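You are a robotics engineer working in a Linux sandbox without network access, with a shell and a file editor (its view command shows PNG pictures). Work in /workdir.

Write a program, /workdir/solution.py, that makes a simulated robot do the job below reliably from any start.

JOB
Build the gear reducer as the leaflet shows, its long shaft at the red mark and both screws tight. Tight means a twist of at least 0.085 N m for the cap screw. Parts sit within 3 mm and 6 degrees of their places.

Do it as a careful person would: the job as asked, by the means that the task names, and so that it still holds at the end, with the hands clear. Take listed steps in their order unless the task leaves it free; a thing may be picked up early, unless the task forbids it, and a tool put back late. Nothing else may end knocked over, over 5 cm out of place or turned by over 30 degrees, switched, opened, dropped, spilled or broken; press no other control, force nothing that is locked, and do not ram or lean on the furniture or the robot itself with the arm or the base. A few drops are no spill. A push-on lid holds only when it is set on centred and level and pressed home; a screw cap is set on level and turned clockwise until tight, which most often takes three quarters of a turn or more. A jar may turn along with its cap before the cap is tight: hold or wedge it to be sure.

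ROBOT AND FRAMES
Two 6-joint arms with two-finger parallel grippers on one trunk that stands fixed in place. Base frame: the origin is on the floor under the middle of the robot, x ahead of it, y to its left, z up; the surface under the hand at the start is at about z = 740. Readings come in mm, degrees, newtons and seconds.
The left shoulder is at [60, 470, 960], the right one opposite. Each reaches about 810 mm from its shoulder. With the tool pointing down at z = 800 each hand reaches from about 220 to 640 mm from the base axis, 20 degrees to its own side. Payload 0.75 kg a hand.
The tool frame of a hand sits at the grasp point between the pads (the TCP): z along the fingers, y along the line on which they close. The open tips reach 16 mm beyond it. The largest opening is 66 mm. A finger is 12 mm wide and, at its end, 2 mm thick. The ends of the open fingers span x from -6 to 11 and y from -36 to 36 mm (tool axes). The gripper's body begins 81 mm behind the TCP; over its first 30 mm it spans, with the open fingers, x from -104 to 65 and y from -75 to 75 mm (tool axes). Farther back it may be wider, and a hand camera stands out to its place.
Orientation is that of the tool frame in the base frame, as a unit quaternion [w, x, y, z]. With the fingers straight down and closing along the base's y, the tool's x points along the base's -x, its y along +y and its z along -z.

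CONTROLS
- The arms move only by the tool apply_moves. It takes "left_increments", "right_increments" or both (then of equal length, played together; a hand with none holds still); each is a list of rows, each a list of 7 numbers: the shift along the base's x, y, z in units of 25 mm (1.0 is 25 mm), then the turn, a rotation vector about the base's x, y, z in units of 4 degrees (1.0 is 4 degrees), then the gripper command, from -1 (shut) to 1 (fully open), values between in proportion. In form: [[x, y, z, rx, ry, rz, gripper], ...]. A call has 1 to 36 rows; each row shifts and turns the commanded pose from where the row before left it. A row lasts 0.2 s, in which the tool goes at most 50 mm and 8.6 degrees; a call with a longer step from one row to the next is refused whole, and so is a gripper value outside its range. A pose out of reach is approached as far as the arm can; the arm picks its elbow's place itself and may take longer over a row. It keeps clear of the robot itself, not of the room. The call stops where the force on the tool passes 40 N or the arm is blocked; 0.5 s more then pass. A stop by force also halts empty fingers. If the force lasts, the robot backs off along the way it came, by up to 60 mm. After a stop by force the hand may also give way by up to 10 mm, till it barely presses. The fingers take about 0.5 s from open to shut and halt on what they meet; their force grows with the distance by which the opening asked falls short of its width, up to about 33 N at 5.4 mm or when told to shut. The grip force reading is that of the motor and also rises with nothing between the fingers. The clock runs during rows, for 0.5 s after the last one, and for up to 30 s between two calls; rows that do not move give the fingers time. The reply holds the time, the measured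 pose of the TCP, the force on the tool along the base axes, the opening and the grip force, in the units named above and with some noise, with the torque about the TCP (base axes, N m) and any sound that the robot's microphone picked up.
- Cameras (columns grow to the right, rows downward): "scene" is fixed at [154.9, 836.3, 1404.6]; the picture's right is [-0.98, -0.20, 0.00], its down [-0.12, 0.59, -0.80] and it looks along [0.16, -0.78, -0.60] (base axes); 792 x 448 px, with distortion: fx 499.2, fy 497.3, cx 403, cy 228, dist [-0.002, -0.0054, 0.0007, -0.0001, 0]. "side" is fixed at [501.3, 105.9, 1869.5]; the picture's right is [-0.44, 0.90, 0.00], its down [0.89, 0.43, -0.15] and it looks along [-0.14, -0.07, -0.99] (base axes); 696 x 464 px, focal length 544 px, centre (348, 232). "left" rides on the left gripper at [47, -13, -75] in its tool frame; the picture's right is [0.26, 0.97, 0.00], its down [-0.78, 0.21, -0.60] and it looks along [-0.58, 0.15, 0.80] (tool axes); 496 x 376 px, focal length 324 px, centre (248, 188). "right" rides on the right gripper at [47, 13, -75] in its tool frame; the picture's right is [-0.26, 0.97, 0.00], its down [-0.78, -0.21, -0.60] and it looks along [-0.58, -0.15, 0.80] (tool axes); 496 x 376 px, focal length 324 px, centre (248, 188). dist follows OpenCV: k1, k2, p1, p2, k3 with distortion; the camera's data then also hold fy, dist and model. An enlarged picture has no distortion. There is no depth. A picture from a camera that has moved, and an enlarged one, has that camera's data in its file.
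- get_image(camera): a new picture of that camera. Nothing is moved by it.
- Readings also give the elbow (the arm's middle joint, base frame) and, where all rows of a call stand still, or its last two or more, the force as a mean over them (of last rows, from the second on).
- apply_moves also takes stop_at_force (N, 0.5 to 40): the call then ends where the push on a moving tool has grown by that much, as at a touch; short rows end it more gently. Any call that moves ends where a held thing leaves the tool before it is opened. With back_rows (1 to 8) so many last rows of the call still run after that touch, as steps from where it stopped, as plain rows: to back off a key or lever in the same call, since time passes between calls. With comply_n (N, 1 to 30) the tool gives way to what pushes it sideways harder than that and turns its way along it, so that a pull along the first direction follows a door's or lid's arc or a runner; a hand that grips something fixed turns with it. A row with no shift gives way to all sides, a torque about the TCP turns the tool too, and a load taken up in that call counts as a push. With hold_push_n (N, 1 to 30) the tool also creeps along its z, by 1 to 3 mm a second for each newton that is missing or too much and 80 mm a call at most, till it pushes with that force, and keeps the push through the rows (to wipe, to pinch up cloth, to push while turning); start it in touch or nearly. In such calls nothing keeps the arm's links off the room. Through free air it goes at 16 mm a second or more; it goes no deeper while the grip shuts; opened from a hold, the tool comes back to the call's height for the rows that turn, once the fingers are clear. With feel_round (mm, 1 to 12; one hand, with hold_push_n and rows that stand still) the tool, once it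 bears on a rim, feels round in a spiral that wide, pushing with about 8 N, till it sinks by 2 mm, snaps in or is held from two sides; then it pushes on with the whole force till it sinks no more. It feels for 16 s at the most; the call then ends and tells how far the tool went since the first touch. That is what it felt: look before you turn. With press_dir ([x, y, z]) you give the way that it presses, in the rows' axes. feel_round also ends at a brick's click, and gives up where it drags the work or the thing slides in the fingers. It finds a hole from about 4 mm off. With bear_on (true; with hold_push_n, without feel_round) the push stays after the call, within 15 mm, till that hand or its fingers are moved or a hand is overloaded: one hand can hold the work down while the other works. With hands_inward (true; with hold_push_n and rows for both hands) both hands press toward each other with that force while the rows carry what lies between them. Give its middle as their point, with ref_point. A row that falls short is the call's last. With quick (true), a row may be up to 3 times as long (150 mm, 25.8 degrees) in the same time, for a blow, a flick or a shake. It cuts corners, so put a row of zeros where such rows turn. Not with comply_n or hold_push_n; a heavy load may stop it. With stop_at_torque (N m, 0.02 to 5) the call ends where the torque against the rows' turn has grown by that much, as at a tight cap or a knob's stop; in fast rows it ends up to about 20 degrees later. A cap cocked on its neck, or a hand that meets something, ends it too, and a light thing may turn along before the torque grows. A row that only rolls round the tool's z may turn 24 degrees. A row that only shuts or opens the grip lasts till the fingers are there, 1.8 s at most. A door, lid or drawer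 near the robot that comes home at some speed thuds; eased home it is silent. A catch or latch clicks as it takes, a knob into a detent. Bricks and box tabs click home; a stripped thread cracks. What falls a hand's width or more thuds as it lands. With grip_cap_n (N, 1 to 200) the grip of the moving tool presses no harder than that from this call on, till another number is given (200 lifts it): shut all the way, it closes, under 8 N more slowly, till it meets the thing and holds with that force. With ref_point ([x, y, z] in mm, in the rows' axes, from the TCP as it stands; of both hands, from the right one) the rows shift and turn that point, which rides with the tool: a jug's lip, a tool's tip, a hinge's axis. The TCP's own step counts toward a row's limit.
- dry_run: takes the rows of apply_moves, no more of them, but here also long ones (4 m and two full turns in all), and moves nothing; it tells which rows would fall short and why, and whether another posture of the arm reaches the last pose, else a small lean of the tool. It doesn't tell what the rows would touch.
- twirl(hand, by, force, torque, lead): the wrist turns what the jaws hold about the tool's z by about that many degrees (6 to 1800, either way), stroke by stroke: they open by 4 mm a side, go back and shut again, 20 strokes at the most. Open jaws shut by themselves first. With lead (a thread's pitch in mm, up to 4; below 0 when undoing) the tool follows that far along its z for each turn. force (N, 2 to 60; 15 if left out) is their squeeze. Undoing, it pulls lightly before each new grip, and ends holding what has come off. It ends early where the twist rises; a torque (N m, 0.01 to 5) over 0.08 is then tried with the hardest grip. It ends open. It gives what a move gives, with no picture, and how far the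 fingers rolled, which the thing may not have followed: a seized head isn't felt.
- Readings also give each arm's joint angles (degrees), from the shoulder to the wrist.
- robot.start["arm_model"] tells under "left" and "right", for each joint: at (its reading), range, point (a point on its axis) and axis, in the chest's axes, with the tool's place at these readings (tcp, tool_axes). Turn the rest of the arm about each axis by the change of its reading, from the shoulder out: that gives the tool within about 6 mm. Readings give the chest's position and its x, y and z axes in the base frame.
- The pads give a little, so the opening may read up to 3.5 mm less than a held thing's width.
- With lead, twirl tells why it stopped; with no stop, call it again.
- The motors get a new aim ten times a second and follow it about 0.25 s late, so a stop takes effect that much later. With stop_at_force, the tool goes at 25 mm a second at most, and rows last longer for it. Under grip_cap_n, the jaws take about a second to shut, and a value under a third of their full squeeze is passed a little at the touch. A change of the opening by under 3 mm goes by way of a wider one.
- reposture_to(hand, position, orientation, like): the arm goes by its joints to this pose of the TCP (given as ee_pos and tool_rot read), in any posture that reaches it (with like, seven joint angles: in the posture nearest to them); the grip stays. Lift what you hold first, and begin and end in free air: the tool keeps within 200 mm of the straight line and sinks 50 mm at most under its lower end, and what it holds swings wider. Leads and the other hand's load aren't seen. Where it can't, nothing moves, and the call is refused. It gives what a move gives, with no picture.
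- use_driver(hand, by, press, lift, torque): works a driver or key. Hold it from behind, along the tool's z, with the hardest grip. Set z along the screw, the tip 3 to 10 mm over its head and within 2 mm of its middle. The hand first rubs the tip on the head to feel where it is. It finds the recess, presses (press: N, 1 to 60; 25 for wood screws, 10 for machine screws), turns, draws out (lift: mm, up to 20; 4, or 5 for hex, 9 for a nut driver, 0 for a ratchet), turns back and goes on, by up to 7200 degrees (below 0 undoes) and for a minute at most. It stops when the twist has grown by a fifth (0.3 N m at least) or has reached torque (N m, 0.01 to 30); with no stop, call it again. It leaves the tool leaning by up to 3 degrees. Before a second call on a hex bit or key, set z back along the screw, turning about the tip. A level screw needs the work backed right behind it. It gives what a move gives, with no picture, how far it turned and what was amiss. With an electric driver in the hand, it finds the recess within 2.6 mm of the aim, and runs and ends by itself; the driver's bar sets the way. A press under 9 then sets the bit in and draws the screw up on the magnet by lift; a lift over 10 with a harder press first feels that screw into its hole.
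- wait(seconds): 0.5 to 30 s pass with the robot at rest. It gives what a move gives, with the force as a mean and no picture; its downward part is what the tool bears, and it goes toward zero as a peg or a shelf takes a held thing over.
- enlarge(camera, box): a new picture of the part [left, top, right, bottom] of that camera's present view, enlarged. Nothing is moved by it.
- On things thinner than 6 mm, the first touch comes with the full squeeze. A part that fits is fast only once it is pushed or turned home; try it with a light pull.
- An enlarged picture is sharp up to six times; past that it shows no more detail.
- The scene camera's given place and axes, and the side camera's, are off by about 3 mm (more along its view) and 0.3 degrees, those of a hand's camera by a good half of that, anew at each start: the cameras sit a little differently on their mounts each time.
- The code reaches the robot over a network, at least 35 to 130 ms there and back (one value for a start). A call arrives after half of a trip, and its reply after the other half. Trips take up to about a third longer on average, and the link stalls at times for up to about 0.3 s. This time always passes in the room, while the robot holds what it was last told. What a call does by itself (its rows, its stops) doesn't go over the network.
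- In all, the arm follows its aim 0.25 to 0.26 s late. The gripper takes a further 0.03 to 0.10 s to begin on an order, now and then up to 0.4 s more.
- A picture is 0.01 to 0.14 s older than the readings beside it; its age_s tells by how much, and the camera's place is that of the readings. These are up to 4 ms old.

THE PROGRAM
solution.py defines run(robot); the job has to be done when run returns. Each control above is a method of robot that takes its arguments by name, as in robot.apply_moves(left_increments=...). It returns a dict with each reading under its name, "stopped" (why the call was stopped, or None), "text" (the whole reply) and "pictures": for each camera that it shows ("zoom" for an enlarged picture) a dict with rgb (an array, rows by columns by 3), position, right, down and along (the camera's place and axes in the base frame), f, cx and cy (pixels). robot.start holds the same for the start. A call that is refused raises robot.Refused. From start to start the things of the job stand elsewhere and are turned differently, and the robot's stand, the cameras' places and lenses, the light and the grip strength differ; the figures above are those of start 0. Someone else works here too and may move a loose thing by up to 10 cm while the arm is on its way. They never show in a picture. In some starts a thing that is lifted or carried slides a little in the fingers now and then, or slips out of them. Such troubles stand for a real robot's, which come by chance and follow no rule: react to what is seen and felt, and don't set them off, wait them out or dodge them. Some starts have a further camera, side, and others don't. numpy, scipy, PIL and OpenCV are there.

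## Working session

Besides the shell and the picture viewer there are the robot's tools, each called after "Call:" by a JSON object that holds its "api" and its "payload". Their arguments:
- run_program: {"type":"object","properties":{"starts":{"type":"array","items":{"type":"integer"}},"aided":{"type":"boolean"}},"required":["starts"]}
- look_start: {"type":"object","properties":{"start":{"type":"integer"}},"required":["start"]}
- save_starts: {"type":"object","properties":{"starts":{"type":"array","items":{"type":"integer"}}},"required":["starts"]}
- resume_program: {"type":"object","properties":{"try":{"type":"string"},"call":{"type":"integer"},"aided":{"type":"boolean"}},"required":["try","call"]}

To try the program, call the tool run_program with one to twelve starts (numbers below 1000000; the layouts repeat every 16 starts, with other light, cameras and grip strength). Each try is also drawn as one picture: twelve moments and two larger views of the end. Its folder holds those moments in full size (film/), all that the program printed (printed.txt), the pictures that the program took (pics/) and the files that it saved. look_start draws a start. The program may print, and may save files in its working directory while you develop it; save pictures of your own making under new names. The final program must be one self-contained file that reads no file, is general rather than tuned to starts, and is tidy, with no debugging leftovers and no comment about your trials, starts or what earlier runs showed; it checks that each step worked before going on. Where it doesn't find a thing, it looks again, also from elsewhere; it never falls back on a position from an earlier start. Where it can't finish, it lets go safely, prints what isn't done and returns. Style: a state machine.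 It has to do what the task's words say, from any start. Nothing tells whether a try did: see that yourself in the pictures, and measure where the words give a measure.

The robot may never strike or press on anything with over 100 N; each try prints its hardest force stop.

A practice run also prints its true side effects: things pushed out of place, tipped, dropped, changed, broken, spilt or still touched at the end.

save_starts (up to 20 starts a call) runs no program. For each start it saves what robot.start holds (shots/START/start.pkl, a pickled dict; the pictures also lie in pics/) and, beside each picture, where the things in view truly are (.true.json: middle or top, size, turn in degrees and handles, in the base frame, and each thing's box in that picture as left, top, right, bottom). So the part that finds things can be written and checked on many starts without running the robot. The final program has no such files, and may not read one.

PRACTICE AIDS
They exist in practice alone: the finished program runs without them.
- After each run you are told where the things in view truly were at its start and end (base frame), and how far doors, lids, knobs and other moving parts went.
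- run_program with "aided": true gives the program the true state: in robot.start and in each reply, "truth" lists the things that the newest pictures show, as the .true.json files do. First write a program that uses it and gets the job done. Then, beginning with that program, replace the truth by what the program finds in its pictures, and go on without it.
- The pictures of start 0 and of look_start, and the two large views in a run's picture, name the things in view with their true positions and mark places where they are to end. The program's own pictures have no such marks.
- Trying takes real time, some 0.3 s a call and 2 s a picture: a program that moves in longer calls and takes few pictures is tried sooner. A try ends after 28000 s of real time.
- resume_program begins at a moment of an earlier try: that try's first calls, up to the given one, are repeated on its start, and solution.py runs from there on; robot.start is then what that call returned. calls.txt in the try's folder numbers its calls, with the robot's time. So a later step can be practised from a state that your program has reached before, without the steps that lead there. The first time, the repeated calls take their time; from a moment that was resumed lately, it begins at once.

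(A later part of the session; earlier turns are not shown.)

```bash
cd /workdir; cat src/30_edges.py
```

```text
# ---------------------------------------------------------------- fitting edge models to pictures
# An edge sample is a row of twelve numbers: point, tangent, outward direction, and the change of colour
# that is expected on going outward (zeros for any change).

ANY, LIGHTER, DARKER = np.zeros(3), np.full(3, 0.577), np.full(3, -0.577)
OFF_RED, OFF_GREEN = np.array([-0.82, 0.41, 0.41]), np.array([0.75, -0.65, -0.1])
OFF_BLUE, OFF_YELLOW = np.array([0.5, 0.3, -0.8]), np.array([-0.55, -0.25, 0.8])
PAINTS = {"red": (-20, 11, 0.25), "orange": (11, 28, 0.55), "yellow": (28, 62, 0.22), "green": (120, 180, 0.18),
          "blue": (212, 262, 0.15)}  # hue from, hue to, least saturation


def samples(points, tangents, outward, change):
    return np.hstack(np.broadcast_arrays(np.asarray(points, float), tangents, outward, change))


def segment(a, b, outward, change, count):
    a, b = np.asarray(a, float), np.asarray(b, float)
    share = (np.arange(count)[:, None] + 1) / (count + 1)
    return samples(a + (b - a) * share, (b - a) / norm(b - a), outward, change)


def circle(radius, z, change, count=32, x=0.0, y=0.0):
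    out = np.c_[unit(np.arange(count) * 360 / count), np.zeros(count)]
    return samples(radius * out + [x, y, z], np.cross([0, 0, 1], out), out, change)


def flanks(eye, radius, z0, z1, change, count=8, x=0.0, y=0.0):
    """The two straight outlines of a cylinder."""
    toward = eye[:2] - [x, y]
    heading = np.degrees(np.arctan2(toward[1], toward[0]))
    spread = np.degrees(np.arccos(min(radius / max(norm(toward), 1e-6), 1)))
    return np.vstack([segment([*(radius * out + [x, y]), z0], [*(radius * out + [x, y]), z1], [*out, 0], change, count)
                      for out in unit([heading - spread, heading + spread])])


def contour(eye, outline, z0, z1, change, step=5.0, hole=False):
    """The outline of an upright prism or hole: its foot where the wall faces the eye, elsewhere its top."""
    side = np.roll(outline, -1, axis=0) - outline
    length = norm(side, axis=1)
    counts = np.ceil(length / step).astype(int)
    index = np.repeat(np.arange(len(outline)), counts)
    share = (np.arange(len(index)) - np.repeat(np.cumsum(counts) - counts, counts) + 1) / (counts[index] + 1)
    points, along = outline[index] + side[index] * share[:, None], (side / length[:, None])[index]
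    out = along[:, ::-1] * ([-1, 1] if hole else [1, -1])
    z = np.where(((eye[:2] - points) * out).sum(1) > 0, z0, z1)
    return samples(np.c_[points, z], np.c_[along, 0 * z], np.c_[out, 0 * z], change)


def cylinder_outline(eye, radius, z0, z1, change, count=32):
    return contour(eye, polygon(radius / np.cos(np.pi / count), count), z0, z1, change, 99)


def near_side(eye, edges):
    return edges[((eye - edges[:, :3]) * edges[:, 6:9]).sum(1) > 0]


def hexagon(across_flats):
    return polygon(across_flats / np.sqrt(3), 6)


def hexagon_flanks(eye, across_flats, z0, z1, change, count):
    """The two straight outlines of a hexagonal bar."""
    corners = hexagon(across_flats)
    sight = corners - eye[:2]
    across = np.array([eye[1], -eye[0]]) / max(norm(eye[:2]), 1e-6)
    aside = sight @ across / norm(sight, axis=1)
    return np.vstack([segment([*corners[k], z0], [*corners[k], z1], [*(sign * across), 0], change, count)
                      for k, sign in ((aside.argmin(), -1), (aside.argmax(), 1))])


def moved(T, edges):
    return np.hstack([carry(T, edges[:, :3]), edges[:, 3:6] @ T[:3, :3].T, edges[:, 6:9] @ T[:3, :3].T, edges[:, 9:]])


def unhidden(points, eye, bodies, margin):
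    """Which points are in plain view; bodies are pairs of a pose and a solid."""
    seen = np.ones(len(points), bool)
    for T, solid in bodies:
        back = inv(T)
        seen &= ~solid.hides(carry(back, points), carry(back, [eye])[0], margin)
    return seen


class View:
    """A picture with its camera's pose and the bodies that may stand in its way."""

    def __init__(self, picture, T, screens=()):
        self.T, self.screens = T, list(screens)
        self.rgb = picture["rgb"]
        self.focal, self.centre = picture["f"], np.array([picture["cx"], picture["cy"]]) - 0.5
        self.size = np.array(self.rgb.shape[1::-1])

    @cached_property
    def smooth(self):
        return cv2.GaussianBlur(self.rgb.astype(np.float32), (0, 0), 0.7)

    def project(self, points):
        """Pixels of points given in the camera's frame."""
        return points[..., :2] / np.maximum(points[..., 2:], 1e-3) * self.focal + self.centre

    def pixels(self, points):
        return self.project(carry(inv(self.T), points))

    def inside(self, pixels, border=3):
        return ((pixels > border) & (pixels < self.size - 1 - border)).all(-1)

    def rays(self, pixels):
        pixels = np.asarray(pixels, float)
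        return np.concatenate([(pixels - self.centre) / self.focal, np.ones(pixels.shape[:-1] + (1,))], -1) @ self.T[:3, :3].T

    def on_level(self, pixels, z):
        rays = self.rays(pixels)
        return self.T[:3, 3] + rays * (z - self.T[2, 3]) / np.minimum(rays[..., 2:], -1e-6)

    def colours(self, pixels):
        pixels = pixels.astype(np.float32)
        return cv2.remap(self.smooth, pixels[..., 0], pixels[..., 1], cv2.INTER_LINEAR, borderMode=cv2.BORDER_REPLICATE)

    def patches(self, level):
        """The coloured parts of the picture, and those that stand out from the table: area on the level, paint, middle."""
        _, saturation, value = cv2.split(cv2.cvtColor(self.smooth, cv2.COLOR_RGB2HSV))
        grey = np.median(self.smooth[(saturation < 0.3) & (value >= np.percentile(value, 45))].reshape(-1, 3), 0)
        hue, saturation, value = cv2.split(cv2.cvtColor(self.smooth / (grey + 1), cv2.COLOR_RGB2HSV))
        for paint, (low, high, least) in PAINTS.items():
            yield from self.areas(paint, ((hue - low) % 360 < high - low) & (saturation > least) & (value > 0.3), level)
        odd = np.abs(self.smooth - cv2.medianBlur(self.rgb, 45)).max(-1) > 0.13 * grey.mean()
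        yield from self.areas("odd", cv2.morphologyEx(odd.astype(np.uint8), cv2.MORPH_CLOSE, np.ones((5, 5))), level)

    def areas(self, paint, mask, level):
        _, _, sizes, middles = cv2.connectedComponentsWithStats(mask.astype(np.uint8))
        for size, middle in zip(sizes[1:, -1], middles[1:]):
            corner, *sides = self.on_level(middle + [[0, 0], [1, 0], [0, 1]], level)
            yield size * norm(np.cross(*(sides - corner))), paint, middle

    def rods(self, level, width, length):
        """Where something straight and narrow seems to lie on the level, the clearest first: point and direction."""
        line, half = np.arange(-330, 331, width / 6), int(0.9 * length / width)
        middle, plane = self.on_level(self.centre * [1, 0.8], level), np.stack(np.meshgrid(line, line), -1)
        found, given = [], []
        for direction in np.arange(0, 180, 10):
            points = middle + plane @ rot(2, direction)[:, :2].T
            pixels = self.pixels(points)
            strips = cv2.blur(np.log(self.colours(pixels) + 20), (2 * half + 1, 1))
            edges = cv2.dilate(norm(np.subtract(*beside(strips, 1, 0)), axis=-1) * self.inside(pixels), np.ones((3, 1)))
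            pairs = np.minimum(*beside(edges, 3, 0))
            score = np.minimum(*beside(pairs, half, 1)) - 0.6 * np.maximum(*beside(pairs, 4 * half, 1))
            peaks = (score == cv2.dilate(score, np.ones((9, 4 * half)))) & (score > 0.07)
            found += [(value, point, direction) for value, point in zip(score[peaks], points[peaks])]
        for _, point, direction in sorted(found, key=lambda entry: -entry[0]):
            if all(norm(point - other) > length / 3 for other in given):
                given.append(point)
                yield point, direction

    def normals(self, T, edges):
        """Pixels and outward pixel directions of the edges of a model whose pose in the camera's frame is T."""
        pixels = self.project(carry(T, edges[:, :3]))
        along, out = (self.project(carry(T, edges[:, :3] + 0.05 * edges[:, k:k + 3])) - pixels for k in (3, 6))
        normal = along[..., ::-1] * [-1, 1] / (norm(along, axis=-1, keepdims=True) + 1e-12)
        return pixels, normal * np.where((normal * out).sum(-1, keepdims=True) < 0, -1, 1)

    def search(self, T, edges, reach):
        """Looks across each edge, up to reach pixels; returns the pixels found, the normals and the contrasts."""
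        pixels, normal = self.normals(T, edges)
        offsets = np.arange(-np.ceil(reach) - 1.5, np.ceil(reach) + 1.6, 0.5)
        across = pixels[:, None] + normal[:, None] * offsets[:, None]
        along = (normal[:, ::-1] * [1, -1])[:, None]
        profile = sum(self.colours(across + along * k) for k in (-1, 0, 1)) / 3
        strength, offsets = contrast(profile[:, 3:] - profile[:, :-3], edges[:, None, 9:]), offsets[2:-1] - 0.25
        left, middle, right = strength[:, :-2], strength[:, 1:-1], strength[:, 2:]
        peaks = np.where((middle >= left) & (middle >= right), np.sqrt(np.maximum(middle, 0)), 0)
        best = np.arange(len(edges)), np.argmax(peaks * np.exp(-0.5 * (offsets[1:-1] / reach) ** 2), 1)
        fraction = 0.5 * (left - right)[best] / np.minimum((left - 2 * middle + right)[best], -1e-6)
        offset = offsets[1:-1][best[1]] + 0.5 * np.clip(fraction, -1, 1)
        return pixels + normal * offset[:, None], normal, peaks[best] ** 2


def beside(picture, steps, axis):
    return np.roll(picture, steps, axis), np.roll(picture, -steps, axis)


def contrast(step, change):
    return np.where(change.any(-1), (step * change).sum(-1), norm(step, axis=-1) * 0.8)


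class Match:
    """A model laid over a picture. Quality is the part of its edges in view that were found, share the part of all."""

    def __init__(self, T, quality=0.0, count=0, share=0.0, information=None):
        self.pose, self.quality, self.count, self.share, self.information = T, quality, count, share, information

    def weights(self, slack):
        """Weights for a miss from this pose, allowing for some slack in the model."""
        return inv(np.linalg.cholesky(inv(self.information + 1e-4 * np.eye(6)) + np.diag(slack) ** 2))


def own_edges(model, eye):
    edges = model.edges(eye)
    return edges[unhidden(edges[:, :3], eye, model.bodies(), -0.45)]


def visible_edges(view, model, T, others):
    edges = own_edges(model, carry(inv(T), [view.T[:3, 3]])[0])
    points = carry(T, edges[:, :3])
    return edges[view.inside(view.pixels(points)) & unhidden(points, view.T[:3, 3], view.screens + others, 0.8)]


def slide(view, model, T, span, others):
    """Slides the model over the table, by up to span, to where its edges meet most contrast; gives score and pose."""
    edges = visible_edges(view, model, T, others)
    if len(edges) < 10:
        return 0.0, T
    edges = edges[np.linspace(0, len(edges) - 1, min(len(edges), 100)).astype(int)]
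    local = inv(view.T) @ T
    points, (_, normal) = carry(local, edges[:, :3]), view.normals(local, edges)
    scale = view.focal / points[:, 2].mean()
    step = max(min(span / 8, model.grain), 1.2 / scale, span / 25)
    line = np.arange(-np.ceil(span / step), np.ceil(span / step) + 1) * step
    shifts = np.column_stack(grid(line, line, [0.0]))
    pixels = view.project(points + (shifts @ view.T[:3, :3])[:, None])
    across = normal * max(1.5, 0.7 * step * scale)
    found = contrast(view.colours(pixels + across) - view.colours(pixels - across), edges[:, 9:])
    scores = np.sqrt(np.clip(found, 0, 60)).mean(1) - 0.3 * (norm(shifts, axis=1) / max(span, step)) ** 2
    return scores.max() * min(1, len(edges) / 40) ** 0.5, pose(p=shifts[scores.argmax()]) @ T


def refine(view, model, T, guess, spread, others, pivot):
    """Draws the model's edges onto those of the picture; spread says how far it may lie from the guess."""
    centre = shift(z=pivot)
    prior = np.diag(1 / np.where([1, 1, model.period, 1, 1, 1], spread, 0.01) ** 2)
    for stage, reach in enumerate((1.6, 1.6, 1.0, 0.6, 0.4, 0.4)):
        if stage in (0, 2):
            edges = visible_edges(view, model, T, others)
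        if len(edges) < 10:
            return Match(T)
        scale = view.focal / carry(inv(view.T) @ T, edges[:, :3])[:, 2].mean()
        reach = max(reach * model.grain * scale, 5 * reach)
        noise = np.hypot(0.45, 0.1 * scale)
        found, normal, strength = view.search(inv(view.T) @ T, edges, reach)
        for _ in range(4):
            local = inv(view.T) @ T
            points = carry(local, edges[:, :3])
            miss = ((found - view.project(points)) * normal).sum(1)
            pull = np.c_[normal, -(normal * points[:, :2]).sum(1) / points[:, 2]] * view.focal / points[:, 2:] @ local[:3, :3]
            slopes = np.c_[np.radians(np.cross(edges[:, :3] - centre[:3, 3], pull)), pull]
            weight = np.clip(strength / 12, 0, 1) / (1 + (miss / max(noise, reach / 3)) ** 2) / noise ** 2
            information = (slopes.T * weight) @ slopes * min(1, 40 / len(edges))
            step = np.linalg.solve(information + prior, (slopes.T * weight) @ miss * min(1, 40 / len(edges))
                                   - prior @ to_twist(inv(guess @ centre) @ T @ centre))
            T = T @ centre @ from_twist(step) @ inv(centre)
    good = (np.abs(miss) < 2 * noise) & (strength > 5)
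    return Match(T, good.mean(), good.sum(), good.sum() / len(own_edges(model, carry(inv(T), [view.T[:3, 3]])[0])), information)


def fit(view, model, guesses, spread, span=0.0, others=(), pivot=0.0):
    """The best match of the model near the guess, or near any of several."""
    others = list(others)
    starts = [slide(view, model, guess, span, others) + (guess,) for guess in np.reshape(guesses, (-1, 4, 4))]
    starts.sort(key=lambda start: -start[0])
    return max((refine(view, model, T, guess, spread, others, pivot) for _, T, guess in starts[:3]),
               key=lambda match: match.quality * np.sqrt(match.count))
```

```bash
cd /workdir; cat src/40_shapes.py src/50_bench.py
```

```text
# ---------------------------------------------------------------- the shapes of the things
# Each shape stands on its origin with z up.

def lying(angle, height):
    return pose(rot(1, angle), (0, 0, height))


class Shape:
    name = ""
    period = 0.0     # the turn after which it looks the same; 0 if it is round
    grain = 1.2      # about half the distance between its edges
    height = 0.0
    radius = 0.0     # of its footprint
    solids = ()
    width = 0.0      # between the fingers
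    pinch = 0.0      # the height at which it is gripped
    grips = 10       # the steps, in degrees, in which the hand may be turned round it
    fits = 10        # and those in which it may be turned in its place
    mouths = ()      # where other things go into it or over it
    on_shaft = False  # whether it goes over a shaft, which it might pull out when it is lifted again
    bore = None      # a model that tells its turn, where its own edges leave that open
    paint = None     # the colour by which it is first noticed,
    patch = (0, 0)   # the least and the most area of that colour,
    spot = (0, 0, 0)  # the middle of that area,
    span = 8.0       # and how far off that middle may seem to be
    stands = np.eye(4)  # its usual pose on the table,
    lies = None         # and that of a rod that has fallen over

    def bodies(self):
        return [(np.eye(4), solid) for solid in self.solids]

    def lasting_edges(self, eye):
        """The edges that stay where they are once it is seated, even as shafts turn and lean."""
        return self.edges(eye)

    def turns(self, T):
        """The turns about the vertical at which to try it, resting like T, when nothing is known of its turn."""
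        period, radius = (self.period, self.radius) if tilt_of(T) < 45 else (360, max(self.radius, self.height / 2))
        count = int(period / np.degrees(1.8 * self.grain / radius)) + 1
        return (np.arange(count) - count // 2) * period / count


class Base(Shape):
    """The red mark lies at -x."""
    name, period, grain, height, radius = "base", 360.0, 2.5, 92.0, 144.0
    paint, patch, spot, span = "red", (300, 1300), (-116, -32, 15), 12.0
    plate, seats, posts = 14.5, (-60.0, 0.0, 60.0), (-118.0, 118.0)
    solids = [block(-135, 135, -50, 50, 0, 14.5)] + [cylinder(8, 15, 92, x) for x in posts]
    mouths = [(x, 0, 18) for x in seats] + [(x, 0, 92) for x in posts]

    def edges(self, eye):
        pockets = [contour(eye, rectangle(x - 24.7, x + 24.7, -29.75, 29.75), 15, 18, LIGHTER, 6, True) for x in self.seats]
        tops = [circle(r, 92, change, 12, x) for x in self.posts for r, change in ((2.7, LIGHTER), (7.85, DARKER))]
        return np.vstack(pockets + tops + [contour(eye, rectangle(-95.4, 95.4, -36.85, 36.85), 15, 18, LIGHTER, 6),
                                           contour(eye, rectangle(-131.1, -101.1, -46, -18), 15.2, 15.2, OFF_RED, 5)])


class Housing(Shape):
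    period, radius, pinch, fits, patch, spot = 180.0, 35.0, 12.5, 180, (1200, 4800), (0, 0, 8)
    corners = rectangle(-26.7, 26.7, -21.7, 21.7)  # of the flange, which are rounded

    def __init__(self, paint, change, height, boss):
        self.name, self.paint, self.change, self.height, self.boss = paint + " housing", paint, change, height, boss
        self.width, self.mouths = 2 * boss, [(0, 0, height)]
        self.solids = [prism(rounded(29, 24, 7.7), 0, 4.4), cylinder(boss, 4.4, height)]

    def edges(self, eye):
        return np.vstack([contour(eye, rounded(29, 24, 7.7), 0, 4.4, self.change, 3.5),
                          circle(14.58, self.height, ANY), circle(self.boss - 0.82, self.height, ANY)])


class Bearing(Shape):
    name, grain, height, radius, width, pinch = "bearing", 0.8, 12.0, 13.0, 26.0, 9.5
    paint, patch, spot, span = "red", (60, 480), (0, 0, 12), 6.0
    solids, mouths = [cylinder(13, 0, 12)], [(0, 0, 12)]

    def edges(self, eye):
        return np.vstack([circle(10.85, 12, OFF_RED), circle(7.2, 12, -OFF_RED, 24), circle(12.65, 12, DARKER),
                          circle(5.6, 12, LIGHTER, 20)])


class Shaft(Shape):
    """A round foot, a collar, a hexagon and a round end; the long one has a thinner hexagon on top of that."""
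    period, grain, radius, width, pinch, grips = 60.0, 0.8, 8.0, 11.6, 53.0, 60
    paint, patch, spot, span = "odd", (300, 2200), (0, 0, 42), 18.0
    lies, thickness, mouths = lying(92, 8.6), 11.5, [(0, 0, 80)]

    def __init__(self, name, collar, height, change):
        self.name, self.collar, self.height, self.change = name + " shaft", collar, height, change
        self.end = 80.5 if height > 81 else 78.6  # of the round part, below its chamfer
        self.solids = [cylinder(4.8, 2.4, 16), cylinder(8, 16.4, collar), prism(hexagon(11.6), collar, 65), cylinder(4.8, 65, self.end)]
        if height > 81:
            self.solids.append(prism(hexagon(7.2), self.end, height - 2.2))

    def edges(self, eye):
        change, collar, top = self.change, self.collar, self.height - 2.2
        edges = [near_side(eye, circle(4.8, 2.4, change, 16)), flanks(eye, 4.8, 2.4, 16, change, 3),
                 cylinder_outline(eye, 8, 16.4, collar - 0.4, change, 20),
                 near_side(eye, contour(eye, hexagon(11.6), collar, collar, ANY, 2.5)),
                 hexagon_flanks(eye, 11.6, collar, 65, change, 6), contour(eye, hexagon(11.6), 65, 65, ANY, 1.5),
                 near_side(eye, circle(4.8, 67, ANY, 16)), flanks(eye, 4.8, 67, self.end, change, 3), circle(4.8, self.end, ANY, 20)]
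        if collar > 20:
            edges += [flanks(eye, 8, 16.4, collar, change, 4), near_side(eye, circle(8, collar - 0.4, ANY, 20))]
        if top > 81:
            edges += [hexagon_flanks(eye, 7.2, 81, top, change, 4), contour(eye, hexagon(7.2), top, top, ANY, 1.5),
                      near_side(eye, contour(eye, hexagon(7.2), 81, 81, ANY, 1.5))]
        return np.vstack(edges)

    def lasting_edges(self, eye):
        return np.zeros((0, 12))


class Bore(Shape):
    """The hexagonal hole in a gear's hub."""
    period, grain, radius = 60.0, 0.8, 7.0

    def edges(self, eye):
        return contour(eye, hexagon(12.3), Gear.height, Gear.height, LIGHTER, 1.0)


class Gear(Shape):
    grain, height, disc, hub, width, pinch, fits, bore = 0.9, 22.0, 10.0, 14.0, 28.0, 16.5, 60, Bore()
    on_shaft = True

    def __init__(self, name, teeth, paint, patch):
        self.name, self.period, self.radius = name + " gear", 360 / teeth, teeth + 2.0
        self.paint, self.patch, self.spot, self.span = paint, patch, (0, 0, 10), teeth / 3
        tooth = [(-2.5, -2.0), (0, -1.4), (2, -0.55), (2, 0.55), (0, 1.4), (-2.5, 2.0)]
        self.outline = np.array([(teeth + out) * unit(k * self.period + np.degrees(side / teeth))
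                                 for k in range(teeth) for out, side in tooth])
        self.solids = [cylinder(teeth + 2.3, 0, self.disc), cylinder(self.hub, self.disc, self.height)]

    def edges(self, eye):
        teeth = contour(eye, self.outline, self.disc, self.disc, ANY, 99)
        return np.vstack([teeth[np.isin(np.arange(len(teeth)) % 6, (1, 2, 3))], self.lasting_edges(eye)])

    def lasting_edges(self, eye):
        return circle(self.hub - 0.6, self.height, ANY, 40)


class Bar(Shape):
    name, period, grain, height, radius, width, pinch = "bridge bar", 180.0, 2.0, 10.0, 131.0, 28.0, 3.5
    paint, patch, spot, span = "yellow", (50, 300), (0, 0, 10), 7.0
    grips, fits, on_shaft = 180, 180, True
    stands, mouths = shift(z=11), [(x, 0, 10) for x in Base.posts]
    solids = [block(-130, 130, -14, 14, 0, 10)]

    def edges(self, eye):
        return np.vstack([contour(eye, rectangle(-130, 130, -14, 14), 10, 10, ANY, 6)]
                         + [circle(7, 10, OFF_YELLOW, 16, x) for x in Base.seats]
                         + [circle(3.3, 10, ANY, 10, x) for x in Base.posts])

    def lasting_edges(self, eye):
        return np.zeros((0, 12))


class Screw(Shape):
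    name, grain, radius, shank, height, width, pinch = "screw", 0.8, 5.0, 36.0, 42.0, 9.7, 39.0
    paint, patch, spot = "odd", (100, 650), (0, 0, 24)
    lies, thickness = lying(86.8, 2.8), 6.5
    solids = [cylinder(2.9, 0.5, shank), cylinder(4.8, shank, height)]

    def edges(self, eye):
        return np.vstack([cylinder_outline(eye, 4.83, self.shank + 0.2, self.height - 0.5, LIGHTER, 24),
                          flanks(eye, 4.83, self.shank, self.height - 0.5, LIGHTER, 3), circle(3.3, self.height, LIGHTER, 16),
                          cylinder_outline(eye, 2.9, 2.0, self.shank, LIGHTER, 12), flanks(eye, 2.9, 2, self.shank, LIGHTER, 10)])


class Wheel(Shape):
    name, height, radius, width, pinch, on_shaft = "hand wheel", 22.0, 21.0, 42.0, 14.5, True
    paint, patch, spot = "green", (800, 2800), (0, 0, 17)
    solids = [cylinder(9, 0, 10), cylinder(21, 10, 22)]

    def edges(self, eye):
        return np.vstack([cylinder_outline(eye, 20.9, 10.2, 20.3, OFF_GREEN, 48), circle(18.8, 22, ANY, 24)])


class Rack(Shape):
    """The wooden stand of the shafts."""
    name, period, grain, height, radius = "rack", 360.0, 3.0, 22.0, 128.0
    paint, patch, spot, span = "yellow", (9000, 32000), (0, -30, 14), 36.0
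    solids = ([block(-90, 90, -25, 25, 0, 22), block(-90, 90, -92, -25, 0, 6)]
              + [cylinder(radius, 6, top, x, -66) for x in Base.seats for radius, top in ((8, 10), (4.5, 22))])

    def edges(self, eye):
        return np.vstack([contour(eye, rectangle(-90, 90, -25, 25), 22, 22, ANY, 8),
                          contour(eye, rectangle(-90, 90, -92, -25), 6, 6, ANY, 8)])


class ToolBlock(Shape):
    """The metal stand of the screws, with the screwdriver in it."""
    name, period, grain, height, radius = "tool block", 360.0, 2.5, 130.0, 110.0
    paint, patch, spot, span = "orange", (500, 5500), (43, 0, 95), 18.0
    solids = [block(-65, 65, -29, 29, 0, 30), cylinder(18, 30, 132, 43)]

    def edges(self, eye):
        outline = rectangle(-65, 65, -29, 29)
        return np.vstack([contour(eye, outline, 30, 30, ANY, 6), contour(eye, outline, 0, 30, ANY, 12)]
                         + [contour(eye, polygon(4.9, 12) + [x, 0], 40, 46, LIGHTER) for x in (-43, -9)])


class Sticks(Shape):
    """What the bridge bar lies on at first."""
    name, height, radius = "sticks", 12.0, 100.0
    solids = [block(x - 6, x + 6, -32, 32, 0, 12) for x in (-88, 88)]


class Assembly(Base):
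    """The base with the things that sit on it; their poses count from the base."""
    grain = 1.5

    def __init__(self):
        self.things = []

    def bodies(self):
        return super().bodies() + [body for thing in self.things for body in thing.bodies()]

    def edges(self, eye):
        seated = [moved(thing.pose, thing.shape.lasting_edges(carry(inv(thing.pose), [eye])[0])) for thing in self.things]
        return np.vstack([super().edges(eye)] + seated + [flanks(eye, 8, 30, 88, ANY, 8, x) for x in self.posts])

    def mouth(self, along, level):
        """The mouth at that place that is nearest to the level, and the thing that it belongs to (None for the base)."""
        mouths = [(np.array(point, float), None) for point in self.mouths]
        mouths += [(carry(thing.pose, [point])[0], thing) for thing in self.things for point in thing.shape.mouths]
        return min(mouths, key=lambda mouth: abs(mouth[0][2] - level) + 1000 * (abs(mouth[0][0] - along) > 15))

    def partner(self, step):
        """The gear with which that of the step has to mesh, or None."""
        return next((thing for thing in self.things if step.shape is LARGE_GEAR and thing.shape is SMALL_GEAR
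                     and abs(thing.pose[2, 3] - step.place[2, 3]) < 9), None)


class Thing:
    def __init__(self, shape, T):
        self.shape, self.pose = shape, T

    def bodies(self):
        return [(self.pose @ T, solid) for T, solid in self.shape.bodies()]


BASE, BEARING, BAR, SCREW, WHEEL = Base(), Bearing(), Bar(), Screw(), Wheel()
RACK, TOOL_BLOCK, STICKS = Rack(), ToolBlock(), Sticks()
BLUE_HOUSING, GREEN_HOUSING = Housing("blue", OFF_BLUE, 22.75, 18.6), Housing("green", OFF_GREEN, 19.65, 20.5)
LONG_SHAFT, SHORT_SHAFT = Shaft("long", 19.0, 98.0, ANY), Shaft("short", 19.0, 81.0, LIGHTER)
STEPPED_SHAFT = Shaft("stepped", 41.0, 81.0, OFF_YELLOW)
SMALL_GEAR, LARGE_GEAR = Gear("small", 20, "red", (700, 2800)), Gear("large", 40, "yellow", (3000, 8500))
COMES_WITH = {  # what is found along with a shape, and where
    RACK: [(shape, upright([x, 0, 6], 30)) for shape, x in zip((STEPPED_SHAFT, LONG_SHAFT, SHORT_SHAFT), Base.seats)],
    TOOL_BLOCK: [(SCREW, shift(x, 0, 4)) for x in (-43, -9)],
    BAR: [(STICKS, shift(z=-12))]}


# ---------------------------------------------------------------- the hand, in the tool frame

PINCH = np.array([3.0, 0.0, 14.0])  # where the fingers, which lean inward, meet a thing
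FINGER = np.array([  # z, x from, x to, and inner and outer face counted from the tip's inner face
    [16, -2, 8, 0, 1.5], [0, -8, 13, 1, 7], [-20, -15, 19, 3, 15], [-35, -21, 25, 4, 23], [-50, -26, 32, 5.5, 27],
    [-72, -18, 22, 6, 27]])
PALM = np.array([(-18, 23, -75, 75, -104, -72), (43, 67, -25, 25, -93, -69), (-104, -35, -23, 23, -125, -81),
                 (-36, 36, -24, 24, -200, -100)])  # boxes: the rail, the camera, the drive and the wrist
FINGER_SOLIDS = [Solid([[x, side * y, z] for z, *row in FINGER for x in row[:2] for y in row[2:]]) for side in (-1, 1)]


class Fingers(Shape):
    """The outline of the open fingers as the hand's own camera sees it."""
    period, grain = 360.0, 2.0

    def edges(self, eye):
        left = np.vstack([segment([7, 32.77, 16], [-1.47, 32.77, 16], [0, -1, 1], LIGHTER, 8),
                          segment([-1.47, 32.77, 16], [-14.21, 36.24, -20], [-1, 0, 0], LIGHTER, 12),
                          segment([8.06, 35.66, 16], [13.49, 46.28, -10], [1, 0, 0], LIGHTER, 12)])
        return np.vstack([left, left * ([1, -1, 1] * 3 + [1, 1, 1])])


def finger_bodies(tool, opening):
    return [(tool @ shift(y=side * opening / 2), solid) for side, solid in zip((-1, 1), FINGER_SOLIDS)]


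def box_points(x0, x1, y0, y1, z0, z1, step):
    axes = [np.linspace(a, b, int(np.ceil((b - a) / step)) + 1) for a, b in ((x0, x1), (y0, y1), (z0, z1))]
    points = np.stack(np.meshgrid(*axes), -1).reshape(-1, 3)
    return points[((points == [x0, y0, z0]) | (points == [x1, y1, z1])).any(1)]


@lru_cache(16)
def hand_points(opening, tips=True):
    """Points spread over the hand's surface."""
    points = [box_points(*box, 15) for box in PALM]
    points = [box[box[:, 2] >= box[:, 2].max() - 70] for box in points]
    for z in np.arange(16 if tips else 8, -72, -8):
        x0, x1, inner, outer = (np.interp(-z, -FINGER[:, 0], column) for column in FINGER.T[1:])
        ring = box_points(x0, x1, inner + opening / 2, outer + opening / 2, z, z, 12)
        points += [ring, ring * [1, -1, 1]]
    return np.vstack(points)


# ---------------------------------------------------------------- what is known of the bench, and moving over it

DOWN = np.diag([-1.0, 1.0, -1.0])
TABLE = 740.0  # about; the calibration finds it
PLATFORM = (174.0, 830.0)  # the front and the top of the robot's own stand
LOOSELY = (6, 6, 90, 60, 60, 40)  # how far a fit may turn (degrees) and shift (mm) from its guess
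ERROR_SPREAD = np.array([1.5] * 3 + [2.5] * 3 + [0.2] * 3 + [1.5] * 3 + [0.5, 0.5, 0.1, 5, 5, 2])  # of Arm.errors


def pinching(point, R):
    """The tool, turned by R, with the point between its fingers and toward the pads' lower corner."""
    pinch = PINCH - np.clip(6 * R[..., 2, :1], -3.5, 3.5) * [1, 0, 0]
    return pose(R, point - (R @ pinch[..., None])[..., 0])


def hand_pose(point, heading, pitch, lean=0.0):
    """The tool on the point, its camera looking toward heading and its fingers pitched that way."""
    return pinching(point, rot(2, heading) @ rot(0, lean) @ rot(1, -np.asarray(pitch)) @ DOWN)


def surroundings(thing, margin):
    """Points round a thing, for an enlarged picture of it."""
    corners = np.vstack([carry(T, solid.corners) for T, solid in thing.bodies()])
    return np.vstack([corners + step for step in np.c_[margin * unit([0, 90, 180, 270]), np.zeros(4)]])


class Bench:
    def __init__(self, robot):
        self.robot = robot
        self.arms = [Arm(robot, "left"), Arm(robot, "right")]
        self.table = TABLE
        self.reducer = Thing(Assembly(), np.eye(4))
        self.things = []  # all that is known to stand on the table, the reducer included
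        self.area = np.zeros((0, 2))  # points that are known to lie on the table
        self.fingers = {}
        self.mishaps = []  # tool poses at which something has gone wrong

    def bodies(self, without=None):
        return [body for thing in self.things if thing is not without for body in thing.bodies()]

    def all_of(self, shape):
        return [thing for thing in self.things if thing.shape is shape]

    def support(self, point, without=None):
        """The level of what lies under the point."""
        tops = [carry(T, solid.corners)[:, 2].max() for T, solid in self.bodies(without)
                if solid.hides(carry(inv(T), [[*point[:2], self.table]]), carry(inv(T), [[*point[:2], 2000]])[0], 0)[0]]
        return max([self.table] + [top for top in tops if top < point[2] + 12])

    # ---- looking

    def view_from(self, arm, tool, picture=None):
        """What the arm's camera shows with the tool there; without a picture, only its geometry is of use."""
        view = View(picture or self.robot.start["pictures"][arm.side], tool @ arm.lens(), finger_bodies(tool, arm.opening()))
        view.tool = tool
        return view

    def look(self, arm, points=None):
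        """A picture from the arm's camera, enlarged round the points if there are any."""
        if points is None:
            picture = self.robot.get_image(camera=arm.side)["pictures"][arm.side]
        else:
            whole = self.view_from(arm, arm.tool())
            pixels = np.clip(whole.pixels(points), 0, whole.size)
            half = whole.size * np.clip(((pixels.max(0) - pixels.min(0)) / whole.size).max(), 1 / 6, 1) / 2
            middle = np.clip((pixels.max(0) + pixels.min(0)) / 2, half, whole.size - half)
            box = np.r_[middle - half, middle + half].round(1).tolist()
            picture = self.robot.enlarge(camera=arm.side, box=box)["pictures"]["zoom"]
        snapshot(self, arm)  #dev
        return self.view_from(arm, arm.at(arm.inverse(camera_pose(picture) @ inv(arm.mount))), picture)

    def measure_fingers(self, arm, picture):
        """Measures, in a whole picture, where the camera sits with respect to the open fingers."""
        match = fit(View(picture, arm.mount), Fingers(), np.eye(4), (0.15, 0.15, 0.15, 2, 2, 2), 4)
        if match.quality > 0.8:
            self.fingers[arm] = inv(arm.mount) @ match.pose, match.weights([0.1] * 3 + [0.15] * 3)
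            arm.errors[6:12] = to_twist(inv(arm.mount) @ inv(match.pose) @ arm.mount)

    def calibrate(self, sightings):
        """Finds the joints' zeros, the cameras' seats, the table's height and the base's pose; gives what is left over.

        A sighting is the arm's number, its joint readings, the base's pose in the camera's frame and the weights of that."""
        sides, joints, seen, weights = (np.array(column) for column in zip(*sightings))

        def places(x):
            found = np.zeros_like(seen)
            for k, arm in enumerate(self.arms):
                arm.errors, own = x[18 * k:18 * k + 18], sides == k
                found[own] = arm.at(joints[own]) @ arm.lens() @ seen[own]
            return found

        def misses(x):
            bases = weights @ to_twist(inv(upright(x[36:39], x[39])) @ places(x))[..., None]
            seats = [weight @ to_twist(arm.lens() @ fingers) for arm, (fingers, weight) in self.fingers.items()]
            return np.r_[x[:36] / np.tile(ERROR_SPREAD, 2), (x[38] - TABLE) / 2, np.ravel(seats), bases.ravel()]

        x = np.concatenate([arm.errors for arm in self.arms])
        first = places(x)[0]
        x = least_squares(misses, np.r_[x, first[:2, 3], self.table, yaw_of(first)], loss="soft_l1", f_scale=2.0, ftol=1e-4).x
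        self.table, self.reducer.pose = x[38], upright(x[36:39], x[39])
        return np.sqrt(np.mean(misses(x)[37:] ** 2))

    # ---- moving

    def clearance(self, tools, points, limit=40.0, without=None):
        """For each tool pose, how near the points (tool frame) and the palm come to the table or to a thing."""
        world = carry(tools, points).reshape(-1, 3)
        nearest = np.minimum(np.minimum(world[:, 2] - self.table, limit), (world[:, ::2] - PLATFORM).max(1))
        for thing in self.things if len(world) else []:
            corners = surroundings(thing, limit)
            around = within(world, corners.min(0), corners.max(0) + limit)
            for T, solid in thing.bodies() if len(around) and thing is not without else []:
                corners = carry(T, solid.corners)
                near = around[within(world[around], corners.min(0) - limit, corners.max(0) + limit)]
                nearest[near] = np.minimum(nearest[near], solid.depth(carry(inv(T), world[near])))
        spines = np.vstack([[0, 0, 0]] + [carry(T, solid.spine) for T, solid in self.bodies(without)])
        spines = carry(inv(tools), spines)[:, :, None]
        palm = np.maximum(PALM[:, ::2] - spines, spines - PALM[:, 1::2]).max(-1).min((1, 2)) - 6
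        return np.minimum(nearest.reshape(len(tools), len(points)).min(-1), palm)

    def moving_points(self, arm):
        points = hand_points(max(arm.opening(), arm.grip))
        if arm.load:
            points = np.vstack([points] + [carry(arm.in_hand, solid.corners * [k, 1, 1])
                                           for solid in arm.load.solids for k in np.linspace(0, 1, 8)])
        return points

    def travel(self, arm, goal):
        """Takes the tool to the goal, in an arch as high as it takes to pass over the things."""
        start, end = arm.joints(arm.tool()), arm.joints(goal)
        share = np.linspace(0, 1, 25)[:, None]
        level = arm.at(start + (end - start) * share)
        points = self.moving_points(arm)
        ends = self.clearance(level[[0, -1]], points)
        along = np.r_[0, np.cumsum(norm(np.diff(level[:, :3, 3], axis=0), axis=1))]
        wanted = np.minimum(25, np.minimum(ends[0] - 1 + along / 3, ends[1] - 1 + (along[-1] - along) / 3))
        options = []
        for top in self.table + np.arange(0, 300, 25):
            tools = level.copy()
            tools[:, 2, 3] = np.maximum(tools[:, 2, 3], top)
            path = arm.joints(tools)
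            path[:, 2] = np.maximum(path[:, 2], min(start[2], end[2], 24))
            spare = (self.clearance(arm.at(path), points, 26) - wanted).min()
            options.append((min(spare, 0), -top, path))
            if spare >= 0:
                break
        path = max(options, key=lambda option: option[:2])[2]
        rise, fall = (np.linspace(a, b, 5) for a, b in ((start, path[0]), (path[-1], end)))
        if max(o[0] for o in options) < -2: say("   tight travel", arm.side, goal[:3, 3], max(o[:2] for o in options))  #dev
        if arm.follow(np.vstack([rise[1:], path[1:], fall[1:]]), 25.0 if arm.load else 35.0):
            raise Setback("the %s hand was stopped on its way" % arm.side)

    def park(self, arm):
        """Takes the arm out to its own side, high over the table."""
        goal = hand_pose(np.r_[arm.shoulder[0] + 300, arm.shoulder[1] * 1.1, self.table + 240], 0, 0)
        if norm(arm.tool()[:3, 3] - goal[:3, 3]) > 40:
            self.travel(arm, goal)

    def make_way_for(self, arm):
        for other in self.arms:
            if other is not arm:
                self.park(other)

    def viewpoints(self, arm, point, distances, pitches, turns, leans=(0,), room=30.0):
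        """The tool poses, of those asked for, from which the camera sees the point over the fingers and the hand is free."""
        distance, pitch, turn, lean = grid(distances, pitches, turns, leans)
        tools = hand_pose(np.zeros(3), arm.bearing(point) + turn, pitch, lean)
        sight = arm.mount[:3, 3] + (arm.mount[:3, :3] @ [0, -0.25, 0.97]) * distance[:, None]
        tools[:, :3, 3] = point - (tools[:, :3, :3] @ sight[..., None])[..., 0]
        tools = tools[arm.ease(tools) > 5]
        return tools[self.clearance(tools, self.moving_points(arm), room + 1) > room]
```

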